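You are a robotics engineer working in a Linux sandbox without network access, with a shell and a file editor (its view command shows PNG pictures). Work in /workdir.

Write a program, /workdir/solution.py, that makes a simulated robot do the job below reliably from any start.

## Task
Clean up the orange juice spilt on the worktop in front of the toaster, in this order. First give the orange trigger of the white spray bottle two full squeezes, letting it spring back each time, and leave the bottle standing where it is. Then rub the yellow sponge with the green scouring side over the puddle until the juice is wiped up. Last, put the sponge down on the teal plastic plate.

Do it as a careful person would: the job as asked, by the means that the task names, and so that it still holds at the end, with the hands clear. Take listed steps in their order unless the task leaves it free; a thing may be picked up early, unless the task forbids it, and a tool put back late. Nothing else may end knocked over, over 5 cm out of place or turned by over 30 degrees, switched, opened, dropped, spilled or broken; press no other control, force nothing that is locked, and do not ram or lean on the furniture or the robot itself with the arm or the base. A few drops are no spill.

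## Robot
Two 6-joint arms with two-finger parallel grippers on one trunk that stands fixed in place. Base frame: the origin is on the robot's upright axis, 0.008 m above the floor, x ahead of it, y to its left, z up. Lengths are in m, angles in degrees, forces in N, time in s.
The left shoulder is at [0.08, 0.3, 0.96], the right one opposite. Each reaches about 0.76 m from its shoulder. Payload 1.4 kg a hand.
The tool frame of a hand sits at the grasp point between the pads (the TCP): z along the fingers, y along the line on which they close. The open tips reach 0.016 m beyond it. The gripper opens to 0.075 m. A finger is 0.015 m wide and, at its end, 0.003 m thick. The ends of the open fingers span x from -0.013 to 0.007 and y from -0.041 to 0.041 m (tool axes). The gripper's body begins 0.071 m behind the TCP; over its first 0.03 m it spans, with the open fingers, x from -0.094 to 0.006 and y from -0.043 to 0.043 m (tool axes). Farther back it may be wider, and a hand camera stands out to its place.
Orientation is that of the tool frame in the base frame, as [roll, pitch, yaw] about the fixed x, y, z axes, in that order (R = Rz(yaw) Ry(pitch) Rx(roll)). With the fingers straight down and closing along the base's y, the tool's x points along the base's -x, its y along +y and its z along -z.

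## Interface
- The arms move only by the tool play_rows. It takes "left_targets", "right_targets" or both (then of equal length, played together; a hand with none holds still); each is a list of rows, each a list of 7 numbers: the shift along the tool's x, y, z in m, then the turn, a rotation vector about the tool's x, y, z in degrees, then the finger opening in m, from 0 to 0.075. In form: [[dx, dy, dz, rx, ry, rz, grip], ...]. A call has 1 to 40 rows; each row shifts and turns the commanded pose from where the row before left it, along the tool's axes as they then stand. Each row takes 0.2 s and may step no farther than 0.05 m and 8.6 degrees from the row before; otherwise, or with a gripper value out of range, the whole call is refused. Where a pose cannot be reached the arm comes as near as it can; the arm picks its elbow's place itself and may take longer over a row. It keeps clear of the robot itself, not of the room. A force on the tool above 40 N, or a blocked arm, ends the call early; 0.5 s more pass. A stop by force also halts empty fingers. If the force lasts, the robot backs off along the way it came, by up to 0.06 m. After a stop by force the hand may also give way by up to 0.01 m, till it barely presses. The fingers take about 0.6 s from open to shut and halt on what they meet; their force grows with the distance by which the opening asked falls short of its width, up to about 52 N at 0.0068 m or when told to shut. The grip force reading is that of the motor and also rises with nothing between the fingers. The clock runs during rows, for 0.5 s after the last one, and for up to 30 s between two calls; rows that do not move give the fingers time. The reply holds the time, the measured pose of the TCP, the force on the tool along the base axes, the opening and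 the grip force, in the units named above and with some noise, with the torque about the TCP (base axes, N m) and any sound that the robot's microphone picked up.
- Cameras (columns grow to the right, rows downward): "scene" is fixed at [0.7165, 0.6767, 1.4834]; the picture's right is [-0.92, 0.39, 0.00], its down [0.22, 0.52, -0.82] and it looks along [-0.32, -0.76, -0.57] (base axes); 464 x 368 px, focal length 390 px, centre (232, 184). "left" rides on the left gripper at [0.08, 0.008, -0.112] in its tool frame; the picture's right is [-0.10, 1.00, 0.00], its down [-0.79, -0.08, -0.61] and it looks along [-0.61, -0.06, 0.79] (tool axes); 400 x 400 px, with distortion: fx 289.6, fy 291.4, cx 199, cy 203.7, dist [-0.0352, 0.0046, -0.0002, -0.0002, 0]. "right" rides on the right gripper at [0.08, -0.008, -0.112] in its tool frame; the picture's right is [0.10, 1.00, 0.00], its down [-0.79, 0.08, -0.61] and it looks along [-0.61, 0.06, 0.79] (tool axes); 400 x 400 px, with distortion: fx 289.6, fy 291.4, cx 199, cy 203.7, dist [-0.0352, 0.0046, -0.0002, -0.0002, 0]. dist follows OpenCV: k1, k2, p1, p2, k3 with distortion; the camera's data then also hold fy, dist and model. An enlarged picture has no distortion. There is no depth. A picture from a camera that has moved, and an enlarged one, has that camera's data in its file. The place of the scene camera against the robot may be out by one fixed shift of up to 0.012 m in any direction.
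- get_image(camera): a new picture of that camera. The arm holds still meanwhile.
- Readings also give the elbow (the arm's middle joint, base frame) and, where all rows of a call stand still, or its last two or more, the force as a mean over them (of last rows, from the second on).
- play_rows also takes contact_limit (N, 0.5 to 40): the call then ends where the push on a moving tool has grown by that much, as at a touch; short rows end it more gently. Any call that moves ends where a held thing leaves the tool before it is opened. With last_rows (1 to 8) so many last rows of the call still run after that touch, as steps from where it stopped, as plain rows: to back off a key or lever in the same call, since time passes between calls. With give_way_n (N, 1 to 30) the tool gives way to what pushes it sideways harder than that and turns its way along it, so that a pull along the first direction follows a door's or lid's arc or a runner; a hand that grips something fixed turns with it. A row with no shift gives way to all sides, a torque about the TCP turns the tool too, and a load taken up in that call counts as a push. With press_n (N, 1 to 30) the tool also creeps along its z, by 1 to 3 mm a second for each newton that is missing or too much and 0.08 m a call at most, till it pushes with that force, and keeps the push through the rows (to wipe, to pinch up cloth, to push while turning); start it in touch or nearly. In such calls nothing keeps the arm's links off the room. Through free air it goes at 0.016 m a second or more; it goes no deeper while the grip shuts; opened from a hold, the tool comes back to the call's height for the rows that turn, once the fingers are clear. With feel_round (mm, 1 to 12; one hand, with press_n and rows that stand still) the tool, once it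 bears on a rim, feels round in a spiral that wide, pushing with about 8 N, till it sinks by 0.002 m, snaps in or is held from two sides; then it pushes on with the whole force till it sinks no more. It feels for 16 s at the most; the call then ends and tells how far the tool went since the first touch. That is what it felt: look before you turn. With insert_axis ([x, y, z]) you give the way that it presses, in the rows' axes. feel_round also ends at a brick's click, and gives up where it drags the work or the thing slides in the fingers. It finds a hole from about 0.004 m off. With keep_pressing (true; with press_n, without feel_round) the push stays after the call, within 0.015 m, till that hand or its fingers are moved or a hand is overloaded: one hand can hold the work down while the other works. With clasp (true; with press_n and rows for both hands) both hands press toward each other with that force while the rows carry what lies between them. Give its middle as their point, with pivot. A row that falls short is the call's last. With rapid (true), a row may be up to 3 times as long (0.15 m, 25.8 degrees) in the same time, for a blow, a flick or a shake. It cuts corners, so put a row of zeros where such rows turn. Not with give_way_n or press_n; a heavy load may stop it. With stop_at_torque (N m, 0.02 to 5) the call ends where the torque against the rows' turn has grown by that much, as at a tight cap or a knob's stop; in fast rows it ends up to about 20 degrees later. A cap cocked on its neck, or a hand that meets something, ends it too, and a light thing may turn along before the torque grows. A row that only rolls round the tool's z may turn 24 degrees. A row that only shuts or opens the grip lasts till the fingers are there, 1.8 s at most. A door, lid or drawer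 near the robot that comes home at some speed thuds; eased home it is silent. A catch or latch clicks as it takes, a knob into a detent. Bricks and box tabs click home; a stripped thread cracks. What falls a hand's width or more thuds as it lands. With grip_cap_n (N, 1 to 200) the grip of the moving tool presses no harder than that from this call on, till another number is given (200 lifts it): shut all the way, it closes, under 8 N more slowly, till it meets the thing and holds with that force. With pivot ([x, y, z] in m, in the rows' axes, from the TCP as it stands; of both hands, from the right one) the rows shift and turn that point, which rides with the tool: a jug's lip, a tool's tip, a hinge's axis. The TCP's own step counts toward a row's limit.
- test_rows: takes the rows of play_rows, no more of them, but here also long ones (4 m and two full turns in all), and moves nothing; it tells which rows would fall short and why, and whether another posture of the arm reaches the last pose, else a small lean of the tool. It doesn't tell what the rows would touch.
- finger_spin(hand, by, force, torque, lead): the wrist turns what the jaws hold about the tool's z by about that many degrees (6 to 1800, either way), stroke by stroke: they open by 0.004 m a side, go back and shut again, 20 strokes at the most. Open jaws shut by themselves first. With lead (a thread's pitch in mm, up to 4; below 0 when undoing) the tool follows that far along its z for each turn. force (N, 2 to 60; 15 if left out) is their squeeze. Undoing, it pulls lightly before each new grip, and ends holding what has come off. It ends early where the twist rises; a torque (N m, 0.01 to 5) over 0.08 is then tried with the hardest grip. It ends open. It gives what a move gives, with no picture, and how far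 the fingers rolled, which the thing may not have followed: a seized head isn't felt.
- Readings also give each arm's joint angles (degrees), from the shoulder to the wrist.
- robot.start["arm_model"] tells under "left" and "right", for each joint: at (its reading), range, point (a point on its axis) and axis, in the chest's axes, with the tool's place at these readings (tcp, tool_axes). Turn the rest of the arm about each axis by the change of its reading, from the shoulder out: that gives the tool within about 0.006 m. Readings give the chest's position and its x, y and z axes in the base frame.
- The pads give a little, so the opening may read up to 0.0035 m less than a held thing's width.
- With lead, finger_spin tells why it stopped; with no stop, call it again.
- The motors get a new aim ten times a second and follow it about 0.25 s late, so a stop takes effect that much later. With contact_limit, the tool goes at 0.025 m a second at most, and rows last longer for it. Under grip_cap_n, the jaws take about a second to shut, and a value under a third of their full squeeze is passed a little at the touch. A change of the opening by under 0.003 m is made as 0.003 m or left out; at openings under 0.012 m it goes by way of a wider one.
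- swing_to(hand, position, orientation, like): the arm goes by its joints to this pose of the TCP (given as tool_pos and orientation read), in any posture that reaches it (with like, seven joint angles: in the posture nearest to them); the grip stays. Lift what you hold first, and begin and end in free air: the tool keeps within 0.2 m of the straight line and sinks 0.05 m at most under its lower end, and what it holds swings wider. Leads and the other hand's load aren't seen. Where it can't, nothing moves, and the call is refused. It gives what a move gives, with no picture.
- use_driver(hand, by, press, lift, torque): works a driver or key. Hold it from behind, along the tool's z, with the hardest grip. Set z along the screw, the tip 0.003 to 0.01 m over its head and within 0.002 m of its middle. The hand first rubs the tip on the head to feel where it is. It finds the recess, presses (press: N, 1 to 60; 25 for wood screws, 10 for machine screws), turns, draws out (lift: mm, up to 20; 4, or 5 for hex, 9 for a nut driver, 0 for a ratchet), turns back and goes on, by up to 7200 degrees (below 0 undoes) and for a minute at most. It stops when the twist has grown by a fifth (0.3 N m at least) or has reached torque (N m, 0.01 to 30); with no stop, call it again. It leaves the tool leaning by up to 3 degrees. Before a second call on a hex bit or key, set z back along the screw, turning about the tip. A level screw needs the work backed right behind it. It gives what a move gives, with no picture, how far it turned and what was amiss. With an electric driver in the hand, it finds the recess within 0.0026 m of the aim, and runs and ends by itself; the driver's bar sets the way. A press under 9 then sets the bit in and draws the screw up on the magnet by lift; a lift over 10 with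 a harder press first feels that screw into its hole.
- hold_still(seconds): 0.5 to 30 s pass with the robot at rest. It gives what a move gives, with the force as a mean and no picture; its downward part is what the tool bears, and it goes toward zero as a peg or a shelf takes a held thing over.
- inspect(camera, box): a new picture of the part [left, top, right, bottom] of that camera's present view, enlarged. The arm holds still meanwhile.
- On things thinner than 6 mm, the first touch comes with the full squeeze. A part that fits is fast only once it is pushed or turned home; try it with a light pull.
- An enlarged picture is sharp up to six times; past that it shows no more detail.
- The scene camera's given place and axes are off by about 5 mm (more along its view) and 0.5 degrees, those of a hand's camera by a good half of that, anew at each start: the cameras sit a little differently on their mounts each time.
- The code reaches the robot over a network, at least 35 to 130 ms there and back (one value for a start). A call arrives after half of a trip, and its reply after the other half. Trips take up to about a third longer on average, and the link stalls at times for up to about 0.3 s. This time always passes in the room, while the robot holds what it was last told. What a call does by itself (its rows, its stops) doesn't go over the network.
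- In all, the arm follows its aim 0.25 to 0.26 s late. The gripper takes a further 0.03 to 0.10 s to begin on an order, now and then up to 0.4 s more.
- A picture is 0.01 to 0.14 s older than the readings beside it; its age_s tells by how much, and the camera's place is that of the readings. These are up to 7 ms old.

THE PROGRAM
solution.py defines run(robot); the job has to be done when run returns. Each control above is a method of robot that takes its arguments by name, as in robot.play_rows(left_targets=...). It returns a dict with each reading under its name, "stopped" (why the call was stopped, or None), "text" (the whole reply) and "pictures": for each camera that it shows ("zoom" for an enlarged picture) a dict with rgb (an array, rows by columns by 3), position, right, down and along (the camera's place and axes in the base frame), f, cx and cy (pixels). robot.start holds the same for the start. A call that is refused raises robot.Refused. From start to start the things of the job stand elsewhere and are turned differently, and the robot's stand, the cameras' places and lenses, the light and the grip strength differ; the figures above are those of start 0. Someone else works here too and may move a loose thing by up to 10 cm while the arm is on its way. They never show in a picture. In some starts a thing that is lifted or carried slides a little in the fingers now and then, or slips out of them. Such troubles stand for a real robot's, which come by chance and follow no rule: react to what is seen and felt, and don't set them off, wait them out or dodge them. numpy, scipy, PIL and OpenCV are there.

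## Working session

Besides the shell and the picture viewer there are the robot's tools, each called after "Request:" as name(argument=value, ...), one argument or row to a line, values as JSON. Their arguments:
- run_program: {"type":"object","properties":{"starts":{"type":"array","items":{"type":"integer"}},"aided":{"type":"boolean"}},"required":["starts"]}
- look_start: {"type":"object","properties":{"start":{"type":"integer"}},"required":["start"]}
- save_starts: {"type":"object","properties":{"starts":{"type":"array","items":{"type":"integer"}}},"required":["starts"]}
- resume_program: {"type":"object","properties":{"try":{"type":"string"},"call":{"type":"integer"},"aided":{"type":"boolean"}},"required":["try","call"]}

Start 0 reads:
time: 0.0
left_tool_pos: [0.3054, 0.3005, 0.8844]
left_orientation: [-179.7, 0.1, 180.0]
left_force: [-0.4, -0.6, -0.2]
left_torque: [0.0, 0.02, -0.01]
left_gripper_width: 0.0751
left_grasp_force: 0.0
left_joint angles: [-0.3, 7.9, 0.0, 118.4, 53.6, 89.7, -0.3]
left_elbow: [0.1159, 0.3001, 1.222]
right_tool_pos: [0.3055, -0.2978, 0.8844]
right_orientation: [179.6, 0.1, -179.5]
right_force: [-0.4, 0.0, 0.3]
right_torque: [0.01, 0.0, 0.02]
right_gripper_width: 0.0751
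right_grasp_force: 0.0
right_joint angles: [0.3, 7.9, 0.0, 118.4, 53.6, 89.6, -0.2]
right_elbow: [0.1162, -0.3, 1.2219]
chest position: [-0.0, 0.0001, 0.96]
chest axes: [[1.0, 0.0, 0.0], [0.0, 1.0, 0.0], [0.0, 0.0, 1.0]]
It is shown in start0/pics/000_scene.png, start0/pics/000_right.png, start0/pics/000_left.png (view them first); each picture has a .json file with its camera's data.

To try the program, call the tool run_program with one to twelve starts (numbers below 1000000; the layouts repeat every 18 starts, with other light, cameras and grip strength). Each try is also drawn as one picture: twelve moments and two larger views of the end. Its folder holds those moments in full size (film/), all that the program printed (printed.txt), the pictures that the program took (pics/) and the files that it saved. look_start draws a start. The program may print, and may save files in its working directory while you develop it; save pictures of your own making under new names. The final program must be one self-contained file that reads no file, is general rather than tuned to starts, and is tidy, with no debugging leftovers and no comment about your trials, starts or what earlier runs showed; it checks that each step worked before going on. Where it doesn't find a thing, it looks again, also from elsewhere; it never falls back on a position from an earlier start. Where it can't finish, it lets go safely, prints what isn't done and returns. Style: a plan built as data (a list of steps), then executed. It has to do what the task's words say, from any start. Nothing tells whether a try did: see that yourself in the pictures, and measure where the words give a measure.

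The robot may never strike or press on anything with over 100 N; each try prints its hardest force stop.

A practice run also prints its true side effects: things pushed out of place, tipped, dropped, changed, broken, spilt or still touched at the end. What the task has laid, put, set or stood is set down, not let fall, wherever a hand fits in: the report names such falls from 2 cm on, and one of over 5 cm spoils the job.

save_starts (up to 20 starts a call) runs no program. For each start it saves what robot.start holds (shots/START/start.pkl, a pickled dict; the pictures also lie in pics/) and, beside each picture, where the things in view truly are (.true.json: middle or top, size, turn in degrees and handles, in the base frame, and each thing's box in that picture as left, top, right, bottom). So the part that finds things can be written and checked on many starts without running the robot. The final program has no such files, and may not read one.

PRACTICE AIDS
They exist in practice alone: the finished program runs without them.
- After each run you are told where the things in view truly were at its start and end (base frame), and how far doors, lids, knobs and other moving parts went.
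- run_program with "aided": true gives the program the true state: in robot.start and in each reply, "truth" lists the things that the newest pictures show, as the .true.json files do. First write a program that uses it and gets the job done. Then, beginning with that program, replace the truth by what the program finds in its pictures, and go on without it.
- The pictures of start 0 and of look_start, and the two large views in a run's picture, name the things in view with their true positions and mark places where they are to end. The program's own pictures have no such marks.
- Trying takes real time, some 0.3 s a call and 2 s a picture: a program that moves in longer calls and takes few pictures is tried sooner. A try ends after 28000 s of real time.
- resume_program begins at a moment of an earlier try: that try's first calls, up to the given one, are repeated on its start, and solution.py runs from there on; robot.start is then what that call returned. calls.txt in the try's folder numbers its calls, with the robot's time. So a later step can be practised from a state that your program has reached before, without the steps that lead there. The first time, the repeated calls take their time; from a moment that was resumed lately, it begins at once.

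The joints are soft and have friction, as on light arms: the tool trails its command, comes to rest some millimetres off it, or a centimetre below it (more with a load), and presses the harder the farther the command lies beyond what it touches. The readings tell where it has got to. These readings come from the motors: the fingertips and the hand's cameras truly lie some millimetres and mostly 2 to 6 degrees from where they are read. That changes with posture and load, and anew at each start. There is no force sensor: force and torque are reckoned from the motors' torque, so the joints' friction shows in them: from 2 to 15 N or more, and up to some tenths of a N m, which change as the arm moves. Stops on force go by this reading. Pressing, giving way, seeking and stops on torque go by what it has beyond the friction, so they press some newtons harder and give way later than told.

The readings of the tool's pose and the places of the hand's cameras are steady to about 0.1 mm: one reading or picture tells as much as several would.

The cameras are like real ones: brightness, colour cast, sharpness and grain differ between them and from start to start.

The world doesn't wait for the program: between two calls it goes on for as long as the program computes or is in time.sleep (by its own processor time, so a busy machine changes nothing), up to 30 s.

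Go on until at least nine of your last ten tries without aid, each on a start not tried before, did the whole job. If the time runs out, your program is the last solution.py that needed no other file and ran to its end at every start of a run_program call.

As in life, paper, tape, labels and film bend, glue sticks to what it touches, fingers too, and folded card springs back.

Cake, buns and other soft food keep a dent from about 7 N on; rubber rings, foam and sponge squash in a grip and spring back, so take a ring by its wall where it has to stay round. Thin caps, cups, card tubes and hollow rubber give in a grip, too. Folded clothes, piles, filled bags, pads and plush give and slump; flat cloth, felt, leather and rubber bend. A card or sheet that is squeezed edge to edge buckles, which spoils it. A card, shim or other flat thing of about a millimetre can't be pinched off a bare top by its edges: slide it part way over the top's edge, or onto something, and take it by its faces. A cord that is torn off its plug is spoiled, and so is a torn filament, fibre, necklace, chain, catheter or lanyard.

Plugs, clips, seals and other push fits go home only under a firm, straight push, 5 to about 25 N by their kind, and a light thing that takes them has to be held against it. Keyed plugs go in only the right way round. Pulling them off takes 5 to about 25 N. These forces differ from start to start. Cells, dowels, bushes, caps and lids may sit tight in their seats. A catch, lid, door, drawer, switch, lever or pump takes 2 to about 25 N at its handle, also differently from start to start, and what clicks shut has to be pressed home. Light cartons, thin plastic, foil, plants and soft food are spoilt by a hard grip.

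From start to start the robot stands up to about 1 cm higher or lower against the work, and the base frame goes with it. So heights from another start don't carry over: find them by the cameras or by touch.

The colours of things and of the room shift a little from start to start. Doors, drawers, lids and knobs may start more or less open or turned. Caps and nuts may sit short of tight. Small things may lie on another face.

```bash
cd /workdir; ls -laR . | head -50; cat start0/pics/*.json; nproc; free -g; python3 -c "import cv2, numpy, scipy; print(cv2.__version__, numpy.__version__, scipy.__version__)"; pip list 2>/dev/null
```

```text
.:
total 16
drwxr-xr-x  4 agent agent 4096 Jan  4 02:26 .
drwxr-xr-x 22 root  root  4096 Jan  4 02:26 ..
drwxr-xr-x  2 agent agent 4096 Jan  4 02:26 pics
drwxr-xr-x  3 agent agent 4096 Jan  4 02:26 start0

./pics:
total 8
drwxr-xr-x 2 agent agent 4096 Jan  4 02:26 .
drwxr-xr-x 4 agent agent 4096 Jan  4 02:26 ..

./start0:
total 12
drwxr-xr-x 3 agent agent 4096 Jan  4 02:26 .
drwxr-xr-x 4 agent agent 4096 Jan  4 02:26 ..
drwxr-xr-x 2 agent agent 4096 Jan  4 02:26 pics

./start0/pics:
total 680
drwxr-xr-x 2 agent agent   4096 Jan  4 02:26 .
drwxr-xr-x 3 agent agent   4096 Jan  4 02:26 ..
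-rw-r--r-- 1 agent agent    278 Jan  1  1970 000_left.json
-rw-r--r-- 1 agent agent 206925 Jan  1  1970 000_left.png
-rw-r--r-- 1 agent agent    278 Jan  1  1970 000_right.json
-rw-r--r-- 1 agent agent 180971 Jan  1  1970 000_right.png
-rw-r--r-- 1 agent agent    197 Jan  1  1970 000_scene.json
-rw-r--r-- 1 agent agent 279462 Jan  1  1970 000_scene.png
{"position": [0.2261, 0.31, 0.9956], "right": [0.0979, 0.9952, -0.0056], "down": [0.7867, -0.0739, 0.6129], "along": [0.6096, -0.0645, -0.7901], "f": 289.6, "cx": 199.0, "cy": 203.7, "fy": 291.4, "dist": [-0.0352, 0.0046, -0.0002, -0.0002, 0], "model": "radial", "age_s": 0.028}{"position": [0.2246, -0.3065, 0.9972], "right": [-0.106, 0.9943, 0.0065], "down": [0.7858, 0.0798, 0.6134], "along": [0.6094, 0.0702, -0.7897], "f": 289.6, "cx": 199.0, "cy": 203.7, "fy": 291.4, "dist": [-0.0352, 0.0046, -0.0002, -0.0002, 0], "model": "radial", "age_s": 0.036}{"position": [0.7165, 0.6767, 1.4834], "right": [-0.9205, 0.3907, 0.0], "down": [0.2211, 0.5208, -0.8245], "along": [-0.3221, -0.759, -0.5658], "f": 390.0, "cx": 232.0, "cy": 184.0, "age_s": 0.036}2
               total        used        free      shared  buff/cache   available
Mem:               3           0           3           0           0           3
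Swap:              0           0           0
4.12.0 2.3.5 1.16.1
```

View /workdir/start0/pics/000_scene.png

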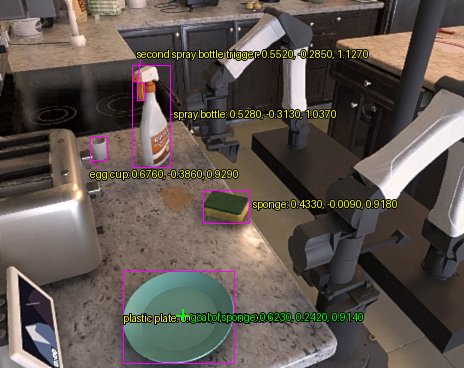

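View /workdir/start0/pics/000_right.png

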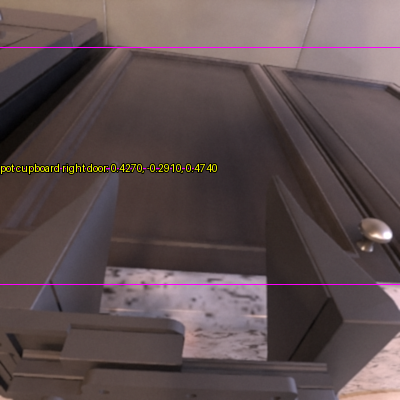

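View /workdir/start0/pics/000_left.png

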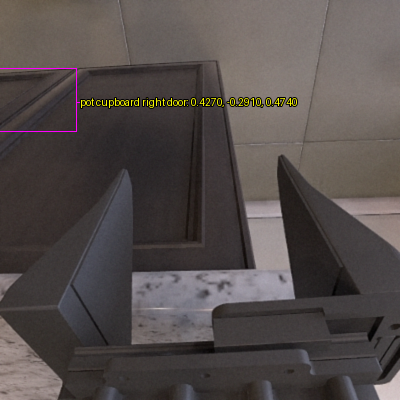

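Request:
save_starts(
  starts=[0,1,2,3,4,5,6,7,8,9,10,11,12,13,14,15,16,17],
)

```text
shots/0: start.pkl, pics/000_scene.true.json, pics/000_right.true.json, pics/000_left.true.json
shots/1: start.pkl, pics/000_scene.true.json, pics/000_right.true.json, pics/000_left.true.json
shots/2: start.pkl, pics/000_scene.true.json, pics/000_right.true.json, pics/000_left.true.json
shots/3: start.pkl, pics/000_scene.true.json, pics/000_right.true.json, pics/000_left.true.json
shots/4: start.pkl, pics/000_scene.true.json, pics/000_right.true.json, pics/000_left.true.json
shots/5: start.pkl, pics/000_scene.true.json, pics/000_right.true.json, pics/000_left.true.json
shots/6: start.pkl, pics/000_scene.true.json, pics/000_right.true.json, pics/000_left.true.json
shots/7: start.pkl, pics/000_scene.true.json, pics/000_right.true.json, pics/000_left.true.json
start 8: the simulator could not run this start; take another
shots/9: start.pkl, pics/000_scene.true.json, pics/000_right.true.json, pics/000_left.true.json
shots/10: start.pkl, pics/000_scene.true.json, pics/000_right.true.json, pics/000_left.true.json
shots/11: start.pkl, pics/000_scene.true.json, pics/000_right.true.json, pics/000_left.true.json
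shots/12: start.pkl, pics/000_scene.true.json, pics/000_right.true.json, pics/000_left.true.json
shots/13: start.pkl, pics/000_scene.true.json, pics/000_right.true.json, pics/000_left.true.json
shots/14: start.pkl, pics/000_scene.true.json, pics/000_right.true.json, pics/000_left.true.json
shots/15: start.pkl, pics/000_scene.true.json, pics/000_right.true.json, pics/000_left.true.json
shots/16: start.pkl, pics/000_scene.true.json, pics/000_right.true.json, pics/000_left.true.json
shots/17: start.pkl, pics/000_scene.true.json, pics/000_right.true.json, pics/000_left.true.json
```

```bash
cd /workdir; ls shots/0 shots/0/pics; cat shots/0/pics/000_scene.true.json; echo; cat shots/0/pics/000_right.true.json; python3 -c "
import pickle
d=pickle.load(open('shots/0/start.pkl','rb'))
for k,v in d.items():
    if k=='pictures':
        for c,p in v.items(): print(c,{a:(b if a!='rgb' else b.shape) for a,b in p.items()})
    else: print(k,v)
"
```

```text
shots/0:
pics
start.pkl

shots/0/pics:
000_left.json
000_left.png
000_left.true.json
000_right.json
000_right.png
000_right.true.json
000_scene.json
000_scene.png
000_scene.true.json
{"time_s": 0.0, "things": [{"name": "second spray bottle trigger", "centre": [0.552, -0.285, 1.127], "handles": [[0.556, -0.28, 1.122]], "moves": "turns", "axis": [-0.76, 0.65, 0.0], "pivot": [0.549, -0.288, 1.15], "now": -0.0, "shut_open": [0.0, 20.0], "box": [137, 82, 144, 100]}, {"name": "sponge", "centre": [0.433, -0.009, 0.918], "corners": [[0.486, -0.018, 0.919], [0.421, 0.044, 0.905], [0.38, 0.001, 0.919], [0.445, -0.061, 0.931]], "top_z": 0.934, "box": [203, 190, 249, 223]}, {"name": "plastic plate", "centre": [0.623, 0.242, 0.913], "size": [0.19, 0.181, 0.022], "yaw": 7.0, "tilt": 0, "foot_top_z": [0.902, 0.924], "box": [123, 271, 234, 363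]}, {"name": "spray bottle", "centre": [0.528, -0.313, 1.037], "size": [0.111, 0.058, 0.27], "yaw": -130.0, "tilt": 0, "foot_top_z": [0.902, 1.172], "box": [132, 65, 170, 167]}, {"name": "egg cup", "centre": [0.676, -0.386, 0.929], "size": [0.044, 0.044, 0.055], "yaw": -90.0, "tilt": 0, "foot_top_z": [0.902, 0.957], "box": [90, 137, 107, 160]}, {"name": "pot cupboard right door", "centre": [0.427, -0.291, 0.474], "handles": [[0.397, -0.112, 0.796]], "moves": "turns", "axis": [0.0, 0.0, 1.0], "pivot": [0.42, -0.494, -0.008], "now": 0.0, "shut_open": [0.0, 105.0]}]}
{"time_s": 0.0, "things": [{"name": "second spray bottle trigger", "centre": [0.552, -0.285, 1.127], "handles": [[0.556, -0.28, 1.122]], "moves": "turns", "axis": [-0.76, 0.65, 0.0], "pivot": [0.549, -0.288, 1.15], "now": -0.0, "shut_open": [0.0, 20.0]}, {"name": "sponge", "centre": [0.433, -0.009, 0.918], "corners": [[0.486, -0.018, 0.919], [0.421, 0.044, 0.905], [0.38, 0.001, 0.919], [0.445, -0.061, 0.931]], "top_z": 0.934}, {"name": "plastic plate", "centre": [0.623, 0.242, 0.913], "size": [0.19, 0.181, 0.022], "yaw": 7.0, "tilt": 0, "foot_top_z": [0.902, 0.924]}, {"name": "spray bottle", "centre": [0.528, -0.313, 1.037], "size": [0.111, 0.058, 0.27], "yaw": -130.0, "tilt": 0, "foot_top_z": [0.902, 1.172]}, {"name": "egg cup", "centre": [0.676, -0.386, 0.929], "size": [0.044, 0.044, 0.055], "yaw": -90.0, "tilt": 0, "foot_top_z": [0.902, 0.957]}, {"name": "pot cupboard right door", "centre": [0.427, -0.291, 0.474], "handles": [[0.397, -0.112, 0.796]], "moves": "turns", "axis": [0.0, 0.0, 1.0], "pivot": [0.42, -0.494, -0.008], "now": 0.0, "shut_open": [0.0, 105.0], "box": [-7, 47, 405, 284]}]}stopped None
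text time: 0.0
left_tool_pos: [0.3054, 0.3005, 0.8844]
left_orientation: [-179.7, 0.1, 180.0]
left_force: [-0.4, -0.6, -0.2]
left_torque: [0.0, 0.02, -0.01]
left_gripper_width: 0.0751
left_grasp_force: 0.0
left_joint angles: [-0.3, 7.9, 0.0, 118.4, 53.6, 89.7, -0.3]
left_elbow: [0.1159, 0.3001, 1.222]
right_tool_pos: [0.3055, -0.2978, 0.8844]
right_orientation: [179.6, 0.1, -179.5]
right_force: [-0.4, 0.0, 0.3]
right_torque: [0.01, 0.0, 0.02]
right_gripper_width: 0.0751
right_grasp_force: 0.0
right_joint angles: [0.3, 7.9, 0.0, 118.4, 53.6, 89.6, -0.2]
right_elbow: [0.1162, -0.3, 1.2219]
chest position: [-0.0, 0.0001, 0.96]
chest axes: [[1.0, 0.0, 0.0], [0.0, 1.0, 0.0], [0.0, 0.0, 1.0]]
time 0.0
left_tool_pos [0.3054, 0.3005, 0.8844]
left_orientation [-179.7, 0.1, 180.0]
left_force [-0.4, -0.6, -0.2]
left_torque [0.0, 0.02, -0.01]
left_gripper_width 0.0751
left_grasp_force 0.0
left_joint angles [-0.3, 7.9, 0.0, 118.4, 53.6, 89.7, -0.3]
left_elbow [0.1159, 0.3001, 1.222]
right_tool_pos [0.3055, -0.2978, 0.8844]
right_orientation [179.6, 0.1, -179.5]
right_force [-0.4, 0.0, 0.3]
right_torque [0.01, 0.0, 0.02]
right_gripper_width 0.0751
right_grasp_force 0.0
right_joint angles [0.3, 7.9, 0.0, 118.4, 53.6, 89.6, -0.2]
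right_elbow [0.1162, -0.3, 1.2219]
chest position [-0.0, 0.0001, 0.96]
chest axes [[1.0, 0.0, 0.0], [0.0, 1.0, 0.0], [0.0, 0.0, 1.0]]
scene {'position': array([0.7165, 0.6767, 1.4834]), 'right': array([-0.9205,  0.3907,  0.    ]), 'down': array([ 0.2211,  0.5208, -0.8245]), 'along': array([-0.3221, -0.759 , -0.5658]), 'f': 390.0, 'cx': 232.0, 'cy': 184.0, 'age_s': 0.036, 'rgb': (368, 464, 3)}
right {'position': array([ 0.2246, -0.3065,  0.9972]), 'right': array([-0.106 ,  0.9943,  0.0065]), 'down': array([0.7858, 0.0798, 0.6134]), 'along': array([ 0.6094,  0.0702, -0.7897]), 'f': 289.6, 'cx': 199.0, 'cy': 203.7, 'fy': 291.4, 'dist': array([-0.0352,  0.0046, -0.0002, -0.0002,  0.    ]), 'model': 'radial', 'age_s': 0.036, 'rgb': (400, 400, 3)}
left {'position': array([0.2261, 0.31  , 0.9956]), 'right': array([ 0.0979,  0.9952, -0.0056]), 'down': array([ 0.7867, -0.0739,  0.6129]), 'along': array([ 0.6096, -0.0645, -0.7901]), 'f': 289.6, 'cx': 199.0, 'cy': 203.7, 'fy': 291.4, 'dist': array([-0.0352,  0.0046, -0.0002, -0.0002,  0.    ]), 'model': 'radial', 'age_s': 0.028, 'rgb': (400, 400, 3)}
arm_model {'left': {'at': [-0.27, 7.87, 0.0, 118.43, 53.63, 89.69, -0.28], 'range': [[-148.0, 173.0], [-88.0, 118.0], [0.0, 0.0], [2.0, 175.0], [-88.0, 88.0], [2.0, 178.0], [-118.0, 118.0]], 'point': [[0.06, 0.3, -0.0409], [0.08, 0.3001, 0.0], [0.08, 0.3001, 0.0], [0.1162, 0.3002, 0.2615], [0.3491, 0.3013, 0.1648], [0.3887, 0.3015, 0.0909], [0.3493, 0.3012, 0.0555]], 'axis': [[0.0, 0.0, -1.0], [-0.0047, 1.0, 0.0], [0.0, 0.0, 0.0], [-0.0047, 1.0, 0.0], [-0.0047, 1.0, 0.0], [1.0, 0.0047, 0.0012], [-0.0013, 0.0054, 1.0]], 'slides': [False, False, False, False, False, False, False], 'tcp': [0.3054, 0.3005, -0.0755], 'tool_axes': [[-1.0, 0.0003, -0.0013], [0.0003, 1.0, -0.0054], [0.0013, -0.0054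, -1.0]]}, 'right': {'at': [0.28, 7.88, 0.0, 118.42, 53.6, 89.58, -0.23], 'range': [[-148.0, 173.0], [-88.0, 118.0], [0.0, 0.0], [2.0, 175.0], [-88.0, 88.0], [2.0, 178.0], [-118.0, 118.0]], 'point': [[0.06, -0.3, -0.0409], [0.08, -0.2999, 0.0], [0.08, -0.2999, 0.0], [0.1162, -0.2997, 0.2615], [0.3492, -0.2986, 0.1648], [0.3888, -0.2984, 0.0909], [0.3493, -0.2983, 0.0555]], 'axis': [[0.0, 0.0, 1.0], [-0.0048, 1.0, 0.0], [0.0, 0.0, 0.0], [-0.0048, 1.0, 0.0], [-0.0048, 1.0, 0.0], [-1.0, -0.0048, -0.0017], [0.0017, 0.0074, -1.0]], 'slides': [False, False, False, False, False, False, False], 'tcp': [0.3056, -0.2978, -0.0756], 'tool_axes': [[-1.0, -0.0088, -0.0018], [-0.0088, 0.9999, 0.0074], [0.0017, 0.0074, -1.0]]}}
```

```bash
cd /workdir; mkdir -p dev; cat > dev/mont.py <<'E'
import pickle,cv2,numpy as np,glob,sys
ims=[]
for s in [0,1,2,3,4,5,6,7,9,10,11,12,13,14,15,16,17]:
    d=pickle.load(open(f'shots/{s}/start.pkl','rb'))
    im=np.ascontiguousarray(d['pictures']['scene']['rgb'][:,:,::-1]); print(s,im.shape,{a:b for a,b in d['pictures']['scene'].items() if a!='rgb'})
    im=cv2.resize(im,(464,368))
    cv2.putText(im,str(s),(5,20),0,0.7,(0,255,255),2); ims.append(im)
ims.append(np.zeros_like(ims[0]))
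for k in range(2):
    a=ims[9*k:9*k+9]
    cv2.imwrite(f'dev/m{k}.png',np.vstack([np.hstack(a[i*3:i*3+3]) for i in range(3)]))
E
python3 dev/mont.py
```

```text
0 (368, 464, 3) {'position': array([0.7165, 0.6767, 1.4834]), 'right': array([-0.9205,  0.3907,  0.    ]), 'down': array([ 0.2211,  0.5208, -0.8245]), 'along': array([-0.3221, -0.759 , -0.5658]), 'f': 390.0, 'cx': 232.0, 'cy': 184.0, 'age_s': 0.036}
1 (368, 464, 3) {'position': array([-0.0664,  0.7452,  1.8877]), 'right': array([-0.8089, -0.588 ,  0.    ]), 'down': array([-0.4058,  0.5583, -0.7236]), 'along': array([ 0.4255, -0.5853, -0.6902]), 'f': 505.5, 'cx': 232.0, 'cy': 184.0, 'age_s': 0.026}
2 (368, 464, 3) {'position': array([-0.0325,  0.756 ,  1.8994]), 'right': array([-0.8498, -0.527 ,  0.    ]), 'down': array([-0.3715,  0.5991, -0.7093]), 'along': array([ 0.3738, -0.6028, -0.705 ]), 'f': 505.5, 'cx': 232.0, 'cy': 184.0, 'age_s': 0.115}
3 (368, 464, 3) {'position': array([0.0394, 0.5647, 1.6807]), 'right': array([-0.7526, -0.6585,  0.    ]), 'down': array([-0.4709,  0.5382, -0.699 ]), 'along': array([ 0.4603, -0.5261, -0.7151]), 'f': 411.9, 'cx': 232.0, 'cy': 184.0, 'age_s': 0.11}
4 (368, 464, 3) {'position': array([-0.1806,  0.8651,  2.323 ]), 'right': array([-0.7883, -0.6153,  0.    ]), 'down': array([-0.475 ,  0.6086, -0.6356]), 'along': array([ 0.3911, -0.501 , -0.772 ]), 'f': 505.5, 'cx': 232.0, 'cy': 184.0, 'age_s': 0.113}
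5 (368, 464, 3) {'position': array([-0.1451,  0.7718,  1.7295]), 'right': array([-0.794 , -0.6079,  0.    ]), 'down': array([-0.3632,  0.4744, -0.8019]), 'along': array([ 0.4875, -0.6368, -0.5974]), 'f': 505.5, 'cx': 232.0, 'cy': 184.0, 'age_s': 0.076}
6 (368, 464, 3) {'position': array([0.3215, 0.7245, 1.5867]), 'right': array([-0.9808, -0.1949,  0.    ]), 'down': array([-0.1267,  0.6375, -0.76  ]), 'along': array([ 0.1481, -0.7454, -0.6499]), 'f': 351.6, 'cx': 232.0, 'cy': 184.0, 'age_s': 0.101}
7 (368, 464, 3) {'position': array([0.6583, 0.5935, 1.6777]), 'right': array([-0.9342,  0.3568,  0.    ]), 'down': array([ 0.2645,  0.6925, -0.6712]), 'along': array([-0.2395, -0.627 , -0.7413]), 'f': 403.2, 'cx': 232.0, 'cy': 184.0, 'age_s': 0.091}
9 (368, 464, 3) {'position': array([0.1827, 0.454 , 1.7654]), 'right': array([-0.8358, -0.549 ,  0.    ]), 'down': array([-0.4463,  0.6795, -0.5824]), 'along': array([ 0.3197, -0.4868, -0.8129]), 'f': 353.4, 'cx': 232.0, 'cy': 184.0, 'age_s': 0.101}
10 (368, 464, 3) {'position': array([0.4417, 0.8106, 1.4802]), 'right': array([-0.9959, -0.0902,  0.    ]), 'down': array([-0.0491,  0.5426, -0.8386]), 'along': array([ 0.0756, -0.8351, -0.5448]), 'f': 379.9, 'cx': 232.0, 'cy': 184.0, 'age_s': 0.113}
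11 (368, 464, 3) {'position': array([0.5404, 0.4107, 1.8066]), 'right': array([-0.9263,  0.3767,  0.    ]), 'down': array([ 0.3261,  0.8018, -0.5007]), 'along': array([-0.1886, -0.4638, -0.8656]), 'f': 369.1, 'cx': 232.0, 'cy': 184.0, 'age_s': 0.028}
12 (368, 464, 3) {'position': array([0.3496, 0.5228, 1.7213]), 'right': array([-0.9432, -0.3321,  0.    ]), 'down': array([-0.2631,  0.7471, -0.6104]), 'along': array([ 0.2027, -0.5757, -0.7921]), 'f': 397.5, 'cx': 232.0, 'cy': 184.0, 'age_s': 0.106}
13 (368, 464, 3) {'position': array([0.5742, 0.634 , 1.6551]), 'right': array([-0.9584,  0.2854,  0.    ]), 'down': array([ 0.2064,  0.6931, -0.6906]), 'along': array([-0.1971, -0.6619, -0.7232]), 'f': 378.3, 'cx': 232.0, 'cy': 184.0, 'age_s': 0.051}
14 (368, 464, 3) {'position': array([0.4162, 0.6704, 1.7658]), 'right': array([-0.9929, -0.1193,  0.    ]), 'down': array([-0.0949,  0.7893, -0.6066]), 'along': array([ 0.0724, -0.6023, -0.795 ]), 'f': 362.7, 'cx': 232.0, 'cy': 184.0, 'age_s': 0.086}
15 (368, 464, 3) {'position': array([0.1187, 0.5638, 1.7592]), 'right': array([-0.8643, -0.503 ,  0.    ]), 'down': array([-0.4058,  0.6972, -0.591 ]), 'along': array([ 0.2973, -0.5108, -0.8067]), 'f': 320.1, 'cx': 232.0, 'cy': 184.0, 'age_s': 0.058}
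16 (368, 464, 3) {'position': array([0.3105, 0.6738, 2.0619]), 'right': array([-0.9875, -0.1574,  0.    ]), 'down': array([-0.13  ,  0.8158, -0.5635]), 'along': array([ 0.0887, -0.5565, -0.8261]), 'f': 481.1, 'cx': 232.0, 'cy': 184.0, 'age_s': 0.024}
17 (368, 464, 3) {'position': array([0.0313, 0.5639, 1.6771]), 'right': array([-0.7701, -0.6379,  0.    ]), 'down': array([-0.458 ,  0.5529, -0.6961]), 'along': array([ 0.444, -0.536, -0.718]), 'f': 389.7, 'cx': 232.0, 'cy': 184.0, 'age_s': 0.081}
```

View /workdir/dev/m0.png

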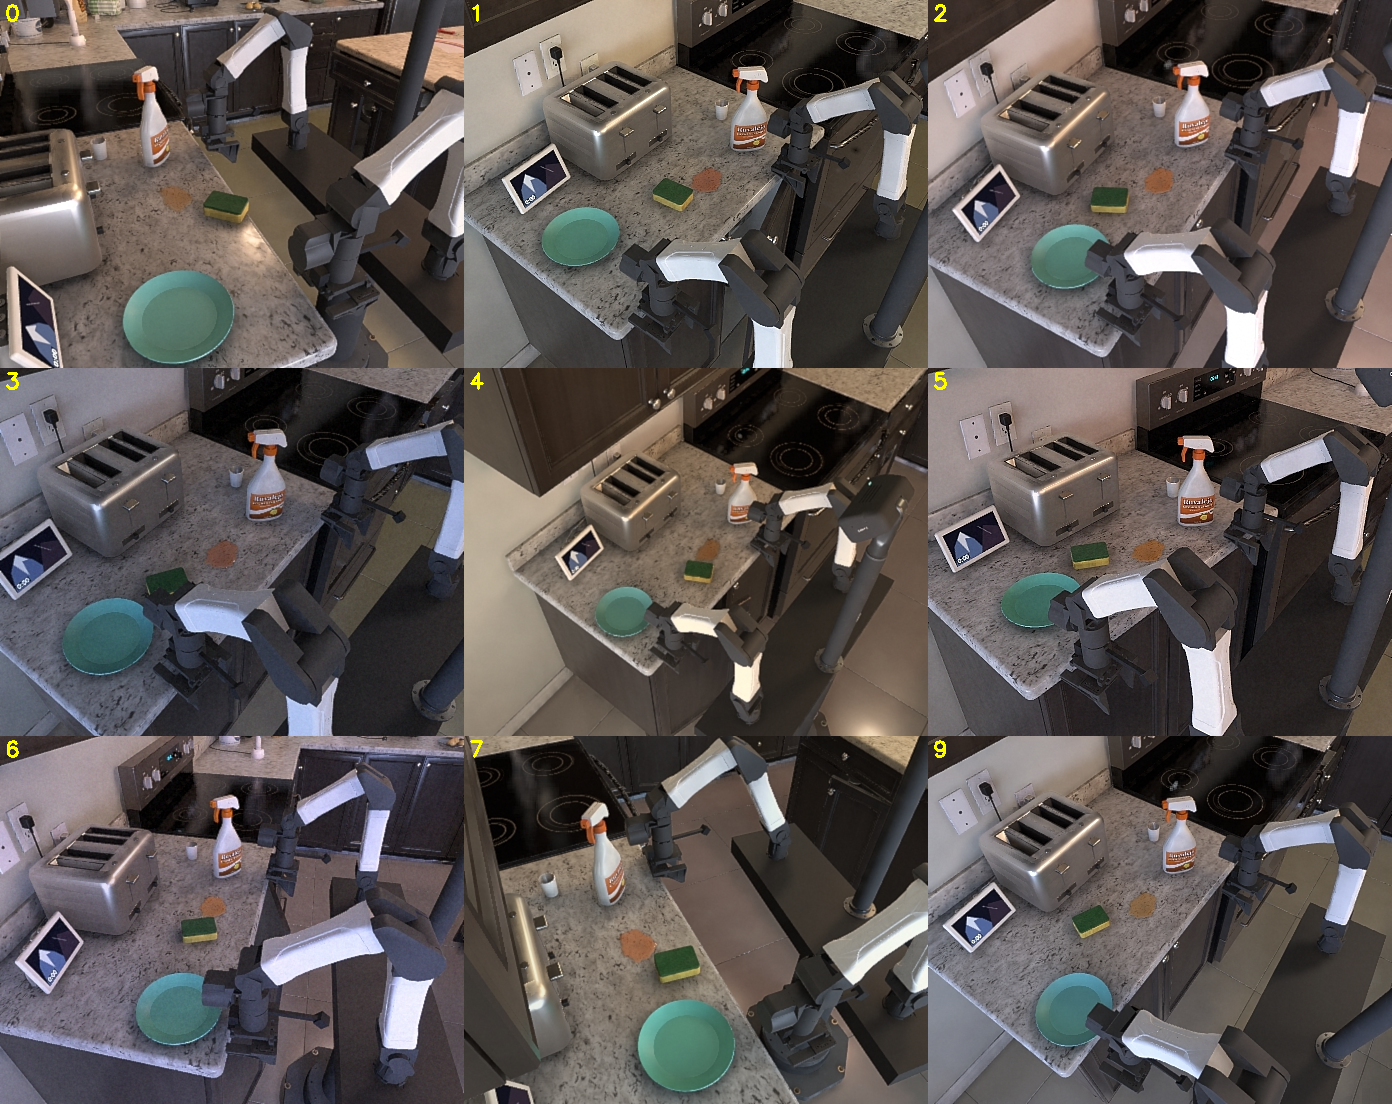

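View /workdir/dev/m1.png

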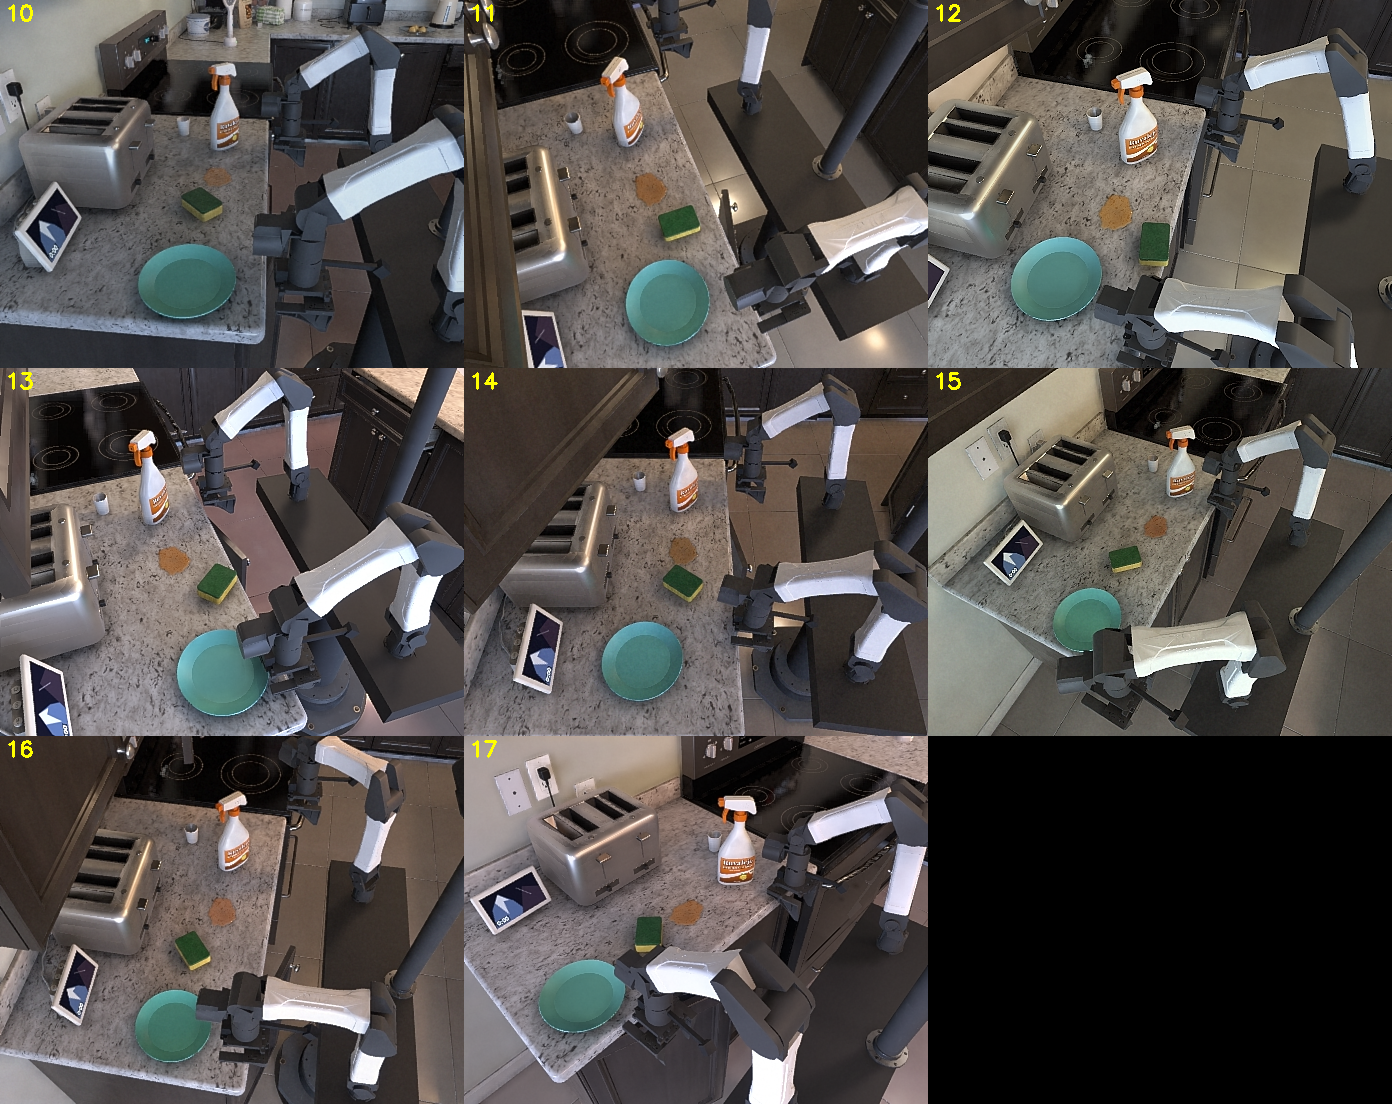

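```bash
cd /workdir; cat > dev/tr.py <<'E'
import json,pickle
for s in [0,1,2,3,4,5,6,7,9,10,11,12,13,14,15,16,17]:
    t=json.load(open(f'shots/{s}/pics/000_scene.true.json'))
    d=pickle.load(open(f'shots/{s}/start.pkl','rb'))
    print('---',s,d['left_tool_pos'],d['right_tool_pos'],d['chest position'])
    for th in t['things']:
        if 'door' in th['name'] or 'drawer' in th['name']: continue
        print('   ',' '.join(f"{v}" if k=='name' else f"{k}={v}" for k,v in th.items() if k not in('box','moves','tilt','shut_open','now')))
E
python3 dev/tr.py
```

```text
--- 0 [0.3054, 0.3005, 0.8844] [0.3055, -0.2978, 0.8844] [-0.0, 0.0001, 0.96]
    second spray bottle trigger centre=[0.552, -0.285, 1.127] handles=[[0.556, -0.28, 1.122]] axis=[-0.76, 0.65, 0.0] pivot=[0.549, -0.288, 1.15]
    sponge centre=[0.433, -0.009, 0.918] corners=[[0.486, -0.018, 0.919], [0.421, 0.044, 0.905], [0.38, 0.001, 0.919], [0.445, -0.061, 0.931]] top_z=0.934
    plastic plate centre=[0.623, 0.242, 0.913] size=[0.19, 0.181, 0.022] yaw=7.0 foot_top_z=[0.902, 0.924]
    spray bottle centre=[0.528, -0.313, 1.037] size=[0.111, 0.058, 0.27] yaw=-130.0 foot_top_z=[0.902, 1.172]
    egg cup centre=[0.676, -0.386, 0.929] size=[0.044, 0.044, 0.055] yaw=-90.0 foot_top_z=[0.902, 0.957]
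--- 1 [0.3058, 0.2998, 0.8851] [0.3064, -0.3023, 0.8844] [0.0, 0.0001, 0.9598]
    second spray bottle trigger centre=[0.55, -0.286, 1.145] handles=[[0.555, -0.281, 1.14]] axis=[-0.74, 0.67, 0.0] pivot=[0.547, -0.289, 1.168]
    sponge centre=[0.563, -0.001, 0.936] corners=[[0.61, -0.027, 0.936], [0.605, 0.033, 0.923], [0.516, 0.025, 0.923], [0.521, -0.035, 0.923]] top_z=0.951
    plastic plate centre=[0.652, 0.252, 0.931] size=[0.19, 0.181, 0.022] yaw=36.0 foot_top_z=[0.92, 0.942]
    spray bottle centre=[0.526, -0.313, 1.054] size=[0.111, 0.058, 0.27] yaw=-132.0 foot_top_z=[0.92, 1.189]
    egg cup centre=[0.672, -0.39, 0.947] size=[0.044, 0.044, 0.055] yaw=-92.0 foot_top_z=[0.92, 0.975]
--- 2 [0.3048, 0.2996, 0.8852] [0.305, -0.3034, 0.8844] [0.0, -0.0001, 0.9599]
    second spray bottle trigger centre=[0.55, -0.26, 1.127] handles=[[0.554, -0.255, 1.122]] axis=[-0.8, 0.6, 0.0] pivot=[0.548, -0.263, 1.15]
    sponge centre=[0.585, 0.05, 0.918] corners=[[0.639, 0.045, 0.905], [0.61, 0.097, 0.905], [0.531, 0.055, 0.919], [0.559, 0.002, 0.905]] top_z=0.934
    plastic plate centre=[0.556, 0.251, 0.913] size=[0.19, 0.181, 0.022] yaw=138.0 foot_top_z=[0.902, 0.924]
    spray bottle centre=[0.528, -0.289, 1.037] size=[0.111, 0.058, 0.27] yaw=-127.0 foot_top_z=[0.902, 1.172]
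    egg cup centre=[0.68, -0.354, 0.929] size=[0.044, 0.044, 0.055] yaw=-87.0 foot_top_z=[0.902, 0.957]
--- 3 [0.3082, 0.3002, 0.8851] [0.3066, -0.3018, 0.8846] [-0.0002, 0.0001, 0.9601]
    second spray bottle trigger centre=[0.573, -0.157, 1.126] handles=[[0.577, -0.151, 1.121]] axis=[-0.82, 0.57, 0.0] pivot=[0.571, -0.16, 1.149]
    sponge centre=[0.554, 0.184, 0.917] corners=[[0.601, 0.209, 0.904], [0.548, 0.237, 0.904], [0.506, 0.158, 0.917], [0.56, 0.13, 0.904]] top_z=0.932
    plastic plate centre=[0.545, 0.363, 0.912] size=[0.19, 0.181, 0.022] yaw=-169.0 foot_top_z=[0.901, 0.923]
    spray bottle centre=[0.552, -0.187, 1.035] size=[0.111, 0.058, 0.27] yaw=-125.0 foot_top_z=[0.901, 1.17]
    egg cup centre=[0.706, -0.246, 0.928] size=[0.044, 0.044, 0.055] yaw=-85.0 foot_top_z=[0.901, 0.956]
    left browning slider centre=[0.716, 0.141, 0.945] handles=[[0.714, 0.141, 0.945]] axis=[0.09, -1.0, 0.0]
--- 4 [0.303, 0.2999, 0.8899] [0.2999, -0.2449, 0.8843] [-0.0, -0.0001, 0.9598]
    sponge centre=[0.469, 0.018, 0.932] corners=[[0.522, 0.013, 0.933], [0.494, 0.066, 0.919], [0.415, 0.023, 0.919], [0.443, -0.03, 0.919]] top_z=0.947
    plastic plate centre=[0.557, 0.298, 0.927] size=[0.19, 0.181, 0.022] yaw=-27.0 foot_top_z=[0.916, 0.938]
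    spray bottle centre=[0.507, -0.292, 1.051] size=[0.111, 0.058, 0.27] yaw=-130.0 foot_top_z=[0.916, 1.185]
    egg cup centre=[0.656, -0.363, 0.943] size=[0.044, 0.044, 0.055] yaw=-90.0 foot_top_z=[0.916, 0.971]
--- 5 [0.3064, 0.3022, 0.8844] [0.3051, -0.3012, 0.884] [-0.0001, -0.0001, 0.96]
    second spray bottle trigger centre=[0.55, -0.267, 1.132] handles=[[0.555, -0.262, 1.126]] axis=[-0.71, 0.71, 0.0] pivot=[0.547, -0.27, 1.154]
    sponge centre=[0.64, 0.03, 0.923] corners=[[0.691, 0.047, 0.91], [0.644, 0.084, 0.91], [0.589, 0.014, 0.935], [0.636, -0.023, 0.91]] top_z=0.938
    plastic plate centre=[0.608, 0.226, 0.917] size=[0.19, 0.181, 0.022] yaw=167.0 foot_top_z=[0.906, 0.928]
    spray bottle centre=[0.524, -0.293, 1.041] size=[0.111, 0.058, 0.27] yaw=-135.0 foot_top_z=[0.906, 1.176]
    egg cup centre=[0.666, -0.378, 0.934] size=[0.044, 0.044, 0.055] yaw=-95.0 foot_top_z=[0.906, 0.962]
--- 6 [0.3086, 0.3025, 0.8846] [0.3026, -0.3028, 0.8842] [-0.0001, 0.0, 0.9599]
    second spray bottle trigger centre=[0.561, -0.281, 1.133] handles=[[0.565, -0.276, 1.128]] axis=[-0.75, 0.66, 0.0] pivot=[0.558, -0.284, 1.156]
    sponge centre=[0.549, 0.017, 0.925] corners=[[0.602, 0.006, 0.937], [0.58, 0.062, 0.925], [0.497, 0.029, 0.911], [0.519, -0.027, 0.925]] top_z=0.94
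    plastic plate centre=[0.525, 0.276, 0.919] size=[0.19, 0.181, 0.022] yaw=140.0 foot_top_z=[0.908, 0.93]
    spray bottle centre=[0.536, -0.308, 1.043] size=[0.111, 0.058, 0.27] yaw=-131.0 foot_top_z=[0.908, 1.178]
    egg cup centre=[0.683, -0.383, 0.936] size=[0.044, 0.044, 0.055] yaw=-91.0 foot_top_z=[0.908, 0.964]
--- 7 [0.3053, 0.2974, 0.8845] [0.3972, -0.3027, 0.8841] [0.0, 0.0, 0.9599]
    second spray bottle trigger centre=[0.631, -0.203, 1.145] handles=[[0.635, -0.198, 1.14]] axis=[-0.82, 0.57, 0.0] pivot=[0.628, -0.207, 1.168]
    sponge centre=[0.521, 0.062, 0.936] corners=[[0.567, 0.089, 0.923], [0.478, 0.094, 0.923], [0.474, 0.034, 0.923], [0.564, 0.029, 0.937]] top_z=0.951
    plastic plate centre=[0.563, 0.252, 0.931] size=[0.19, 0.181, 0.022] yaw=67.0 foot_top_z=[0.92, 0.942]
    spray bottle centre=[0.61, -0.233, 1.055] size=[0.111, 0.058, 0.27] yaw=-125.0 foot_top_z=[0.92, 1.189]
    egg cup centre=[0.764, -0.291, 0.947] size=[0.044, 0.044, 0.055] yaw=-85.0 foot_top_z=[0.92, 0.975]
--- 9 [0.3056, 0.3, 0.8853] [0.3084, -0.2998, 0.8852] [0.0, -0.0, 0.96]
    second spray bottle trigger centre=[0.613, -0.258, 1.131] handles=[[0.618, -0.253, 1.126]] axis=[-0.75, 0.66, 0.0] pivot=[0.61, -0.261, 1.154]
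    sponge centre=[0.679, 0.055, 0.922] corners=[[0.725, 0.083, 0.909], [0.671, 0.108, 0.909], [0.633, 0.027, 0.923], [0.688, 0.002, 0.909]] top_z=0.938
    plastic plate centre=[0.542, 0.284, 0.917] size=[0.19, 0.181, 0.022] yaw=-13.0 foot_top_z=[0.906, 0.928]
    spray bottle centre=[0.589, -0.285, 1.041] size=[0.111, 0.058, 0.27] yaw=-131.0 foot_top_z=[0.906, 1.176]
    egg cup centre=[0.736, -0.361, 0.934] size=[0.044, 0.044, 0.055] yaw=-91.0 foot_top_z=[0.906, 0.961]
--- 10 [0.3067, 0.3016, 0.8851] [0.3062, -0.3026, 0.8845] [0.0002, -0.0001, 0.96]
    second spray bottle trigger centre=[0.586, -0.294, 1.127] handles=[[0.591, -0.289, 1.122]] axis=[-0.77, 0.64, 0.0] pivot=[0.583, -0.297, 1.15]
    sponge centre=[0.58, 0.032, 0.918] corners=[[0.634, 0.023, 0.905], [0.569, 0.084, 0.919], [0.527, 0.041, 0.905], [0.592, -0.021, 0.905]] top_z=0.933
    plastic plate centre=[0.568, 0.284, 0.913] size=[0.19, 0.181, 0.022] yaw=-41.0 foot_top_z=[0.902, 0.924]
    spray bottle centre=[0.563, -0.322, 1.037] size=[0.111, 0.058, 0.27] yaw=-130.0 foot_top_z=[0.902, 1.171]
    egg cup centre=[0.711, -0.394, 0.929] size=[0.044, 0.044, 0.055] yaw=-90.0 foot_top_z=[0.902, 0.957]
--- 11 [0.3058, 0.3005, 1.0329] [0.2363, -0.4623, 1.0335] [-0.0001, 0.0001, 0.9598]
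    second spray bottle trigger centre=[0.495, -0.266, 1.143] handles=[[0.5, -0.261, 1.138]] axis=[-0.74, 0.67, 0.0] pivot=[0.492, -0.269, 1.166]
    sponge centre=[0.441, 0.036, 0.934] corners=[[0.485, 0.005, 0.947], [0.487, 0.065, 0.921], [0.397, 0.068, 0.921], [0.395, 0.008, 0.921]] top_z=0.95
    plastic plate centre=[0.533, 0.208, 0.929] size=[0.19, 0.181, 0.022] yaw=101.0 foot_top_z=[0.918, 0.94]
    spray bottle centre=[0.471, -0.293, 1.053] size=[0.111, 0.058, 0.27] yaw=-132.0 foot_top_z=[0.918, 1.188]
    egg cup centre=[0.616, -0.37, 0.946] size=[0.044, 0.044, 0.055] yaw=-92.0 foot_top_z=[0.918, 0.973]
--- 12 [0.3977, 0.3, 0.8844] [0.3971, -0.2985, 0.884] [-0.0001, -0.0, 0.9601]
    second spray bottle trigger centre=[0.669, -0.127, 1.143] handles=[[0.673, -0.122, 1.138]] axis=[-0.82, 0.58, 0.0] pivot=[0.667, -0.131, 1.166]
    sponge centre=[0.509, 0.099, 0.934] corners=[[0.55, 0.064, 0.921], [0.526, 0.151, 0.921], [0.468, 0.135, 0.935], [0.492, 0.048, 0.947]] top_z=0.95
    plastic plate centre=[0.678, 0.245, 0.929] size=[0.19, 0.181, 0.022] yaw=-163.0 foot_top_z=[0.918, 0.94]
    spray bottle centre=[0.648, -0.157, 1.053] size=[0.111, 0.058, 0.27] yaw=-125.0 foot_top_z=[0.918, 1.188]
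    egg cup centre=[0.802, -0.217, 0.945] size=[0.044, 0.044, 0.055] yaw=-85.0 foot_top_z=[0.918, 0.973]
    left browning slider centre=[0.812, 0.171, 0.962] handles=[[0.811, 0.17, 0.962]] axis=[0.08, -1.0, 0.0]
--- 13 [0.3106, 0.3006, 0.8872] [0.3063, -0.2997, 0.8839] [0.0, -0.0, 0.96]
    second spray bottle trigger centre=[0.563, -0.247, 1.128] handles=[[0.567, -0.242, 1.123]] axis=[-0.81, 0.59, 0.0] pivot=[0.561, -0.251, 1.151]
    sponge centre=[0.436, 0.044, 0.919] corners=[[0.489, 0.054, 0.919], [0.447, 0.097, 0.906], [0.383, 0.035, 0.906], [0.424, -0.008, 0.906]] top_z=0.934
    plastic plate centre=[0.485, 0.272, 0.914] size=[0.19, 0.181, 0.022] yaw=-42.0 foot_top_z=[0.903, 0.925]
    spray bottle centre=[0.542, -0.277, 1.037] size=[0.111, 0.058, 0.27] yaw=-126.0 foot_top_z=[0.903, 1.172]
    egg cup centre=[0.695, -0.338, 0.93] size=[0.044, 0.044, 0.055] yaw=-86.0 foot_top_z=[0.903, 0.958]
--- 14 [0.2954, 0.2468, 0.888] [0.3081, -0.298, 0.8845] [0.0, -0.0001, 0.9601]
    second spray bottle trigger centre=[0.588, -0.146, 1.144] handles=[[0.591, -0.14, 1.139]] axis=[-0.84, 0.55, 0.0] pivot=[0.585, -0.15, 1.167]
    sponge centre=[0.525, 0.141, 0.935] corners=[[0.579, 0.145, 0.922], [0.501, 0.189, 0.922], [0.472, 0.136, 0.922], [0.55, 0.093, 0.936]] top_z=0.951
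    plastic plate centre=[0.59, 0.364, 0.93] size=[0.19, 0.181, 0.022] yaw=89.0 foot_top_z=[0.919, 0.941]
    spray bottle centre=[0.568, -0.177, 1.054] size=[0.111, 0.058, 0.27] yaw=-123.0 foot_top_z=[0.919, 1.189]
    egg cup centre=[0.723, -0.231, 0.947] size=[0.044, 0.044, 0.055] yaw=-83.0 foot_top_z=[0.919, 0.974]
    left browning slider centre=[0.72, 0.157, 0.963] handles=[[0.719, 0.156, 0.963]] axis=[0.12, -0.99, 0.0]
--- 15 [0.2369, 0.462, 1.0343] [0.3069, -0.3005, 0.8846] [-0.0001, 0.0001, 0.9599]
    second spray bottle trigger centre=[0.542, -0.226, 1.14] handles=[[0.546, -0.221, 1.135]] axis=[-0.81, 0.59, 0.0] pivot=[0.539, -0.229, 1.163]
    sponge centre=[0.515, 0.118, 0.931] corners=[[0.568, 0.13, 0.918], [0.525, 0.171, 0.918], [0.463, 0.106, 0.932], [0.506, 0.065, 0.918]] top_z=0.947
    plastic plate centre=[0.493, 0.341, 0.926] size=[0.19, 0.181, 0.022] yaw=-95.0 foot_top_z=[0.915, 0.937]
    spray bottle centre=[0.52, -0.256, 1.05] size=[0.111, 0.058, 0.27] yaw=-126.0 foot_top_z=[0.915, 1.185]
    egg cup centre=[0.673, -0.318, 0.943] size=[0.044, 0.044, 0.055] yaw=-86.0 foot_top_z=[0.915, 0.97]
--- 16 [0.3059, 0.2979, 1.0327] [0.2375, -0.4617, 1.0342] [0.0, 0.0001, 0.9601]
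    second spray bottle trigger centre=[0.5, -0.305, 1.129] handles=[[0.505, -0.3, 1.124]] axis=[-0.76, 0.65, 0.0] pivot=[0.498, -0.309, 1.152]
    sponge centre=[0.534, 0.016, 0.92] corners=[[0.586, 0.001, 0.921], [0.529, 0.07, 0.907], [0.483, 0.031, 0.921], [0.54, -0.037, 0.933]] top_z=0.936
    plastic plate centre=[0.538, 0.238, 0.915] size=[0.19, 0.181, 0.022] yaw=6.0 foot_top_z=[0.904, 0.926]
    spray bottle centre=[0.476, -0.333, 1.039] size=[0.111, 0.058, 0.27] yaw=-131.0 foot_top_z=[0.904, 1.174]
    egg cup centre=[0.624, -0.407, 0.932] size=[0.044, 0.044, 0.055] yaw=-91.0 foot_top_z=[0.904, 0.959]
--- 17 [0.3062, 0.3004, 0.885] [0.3005, -0.2453, 0.8843] [-0.0, -0.0002, 0.9599]
    second spray bottle trigger centre=[0.539, -0.174, 1.14] handles=[[0.544, -0.169, 1.134]] axis=[-0.7, 0.71, 0.0] pivot=[0.537, -0.177, 1.162]
    sponge centre=[0.548, 0.129, 0.931] corners=[[0.6, 0.115, 0.932], [0.54, 0.182, 0.918], [0.495, 0.142, 0.932], [0.555, 0.075, 0.943]] top_z=0.946
    plastic plate centre=[0.534, 0.355, 0.925] size=[0.19, 0.181, 0.022] yaw=-24.0 foot_top_z=[0.914, 0.936]
    spray bottle centre=[0.513, -0.2, 1.049] size=[0.111, 0.058, 0.27] yaw=-135.0 foot_top_z=[0.914, 1.184]
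    egg cup centre=[0.654, -0.285, 0.942] size=[0.044, 0.044, 0.055] yaw=-95.0 foot_top_z=[0.914, 0.97]
```

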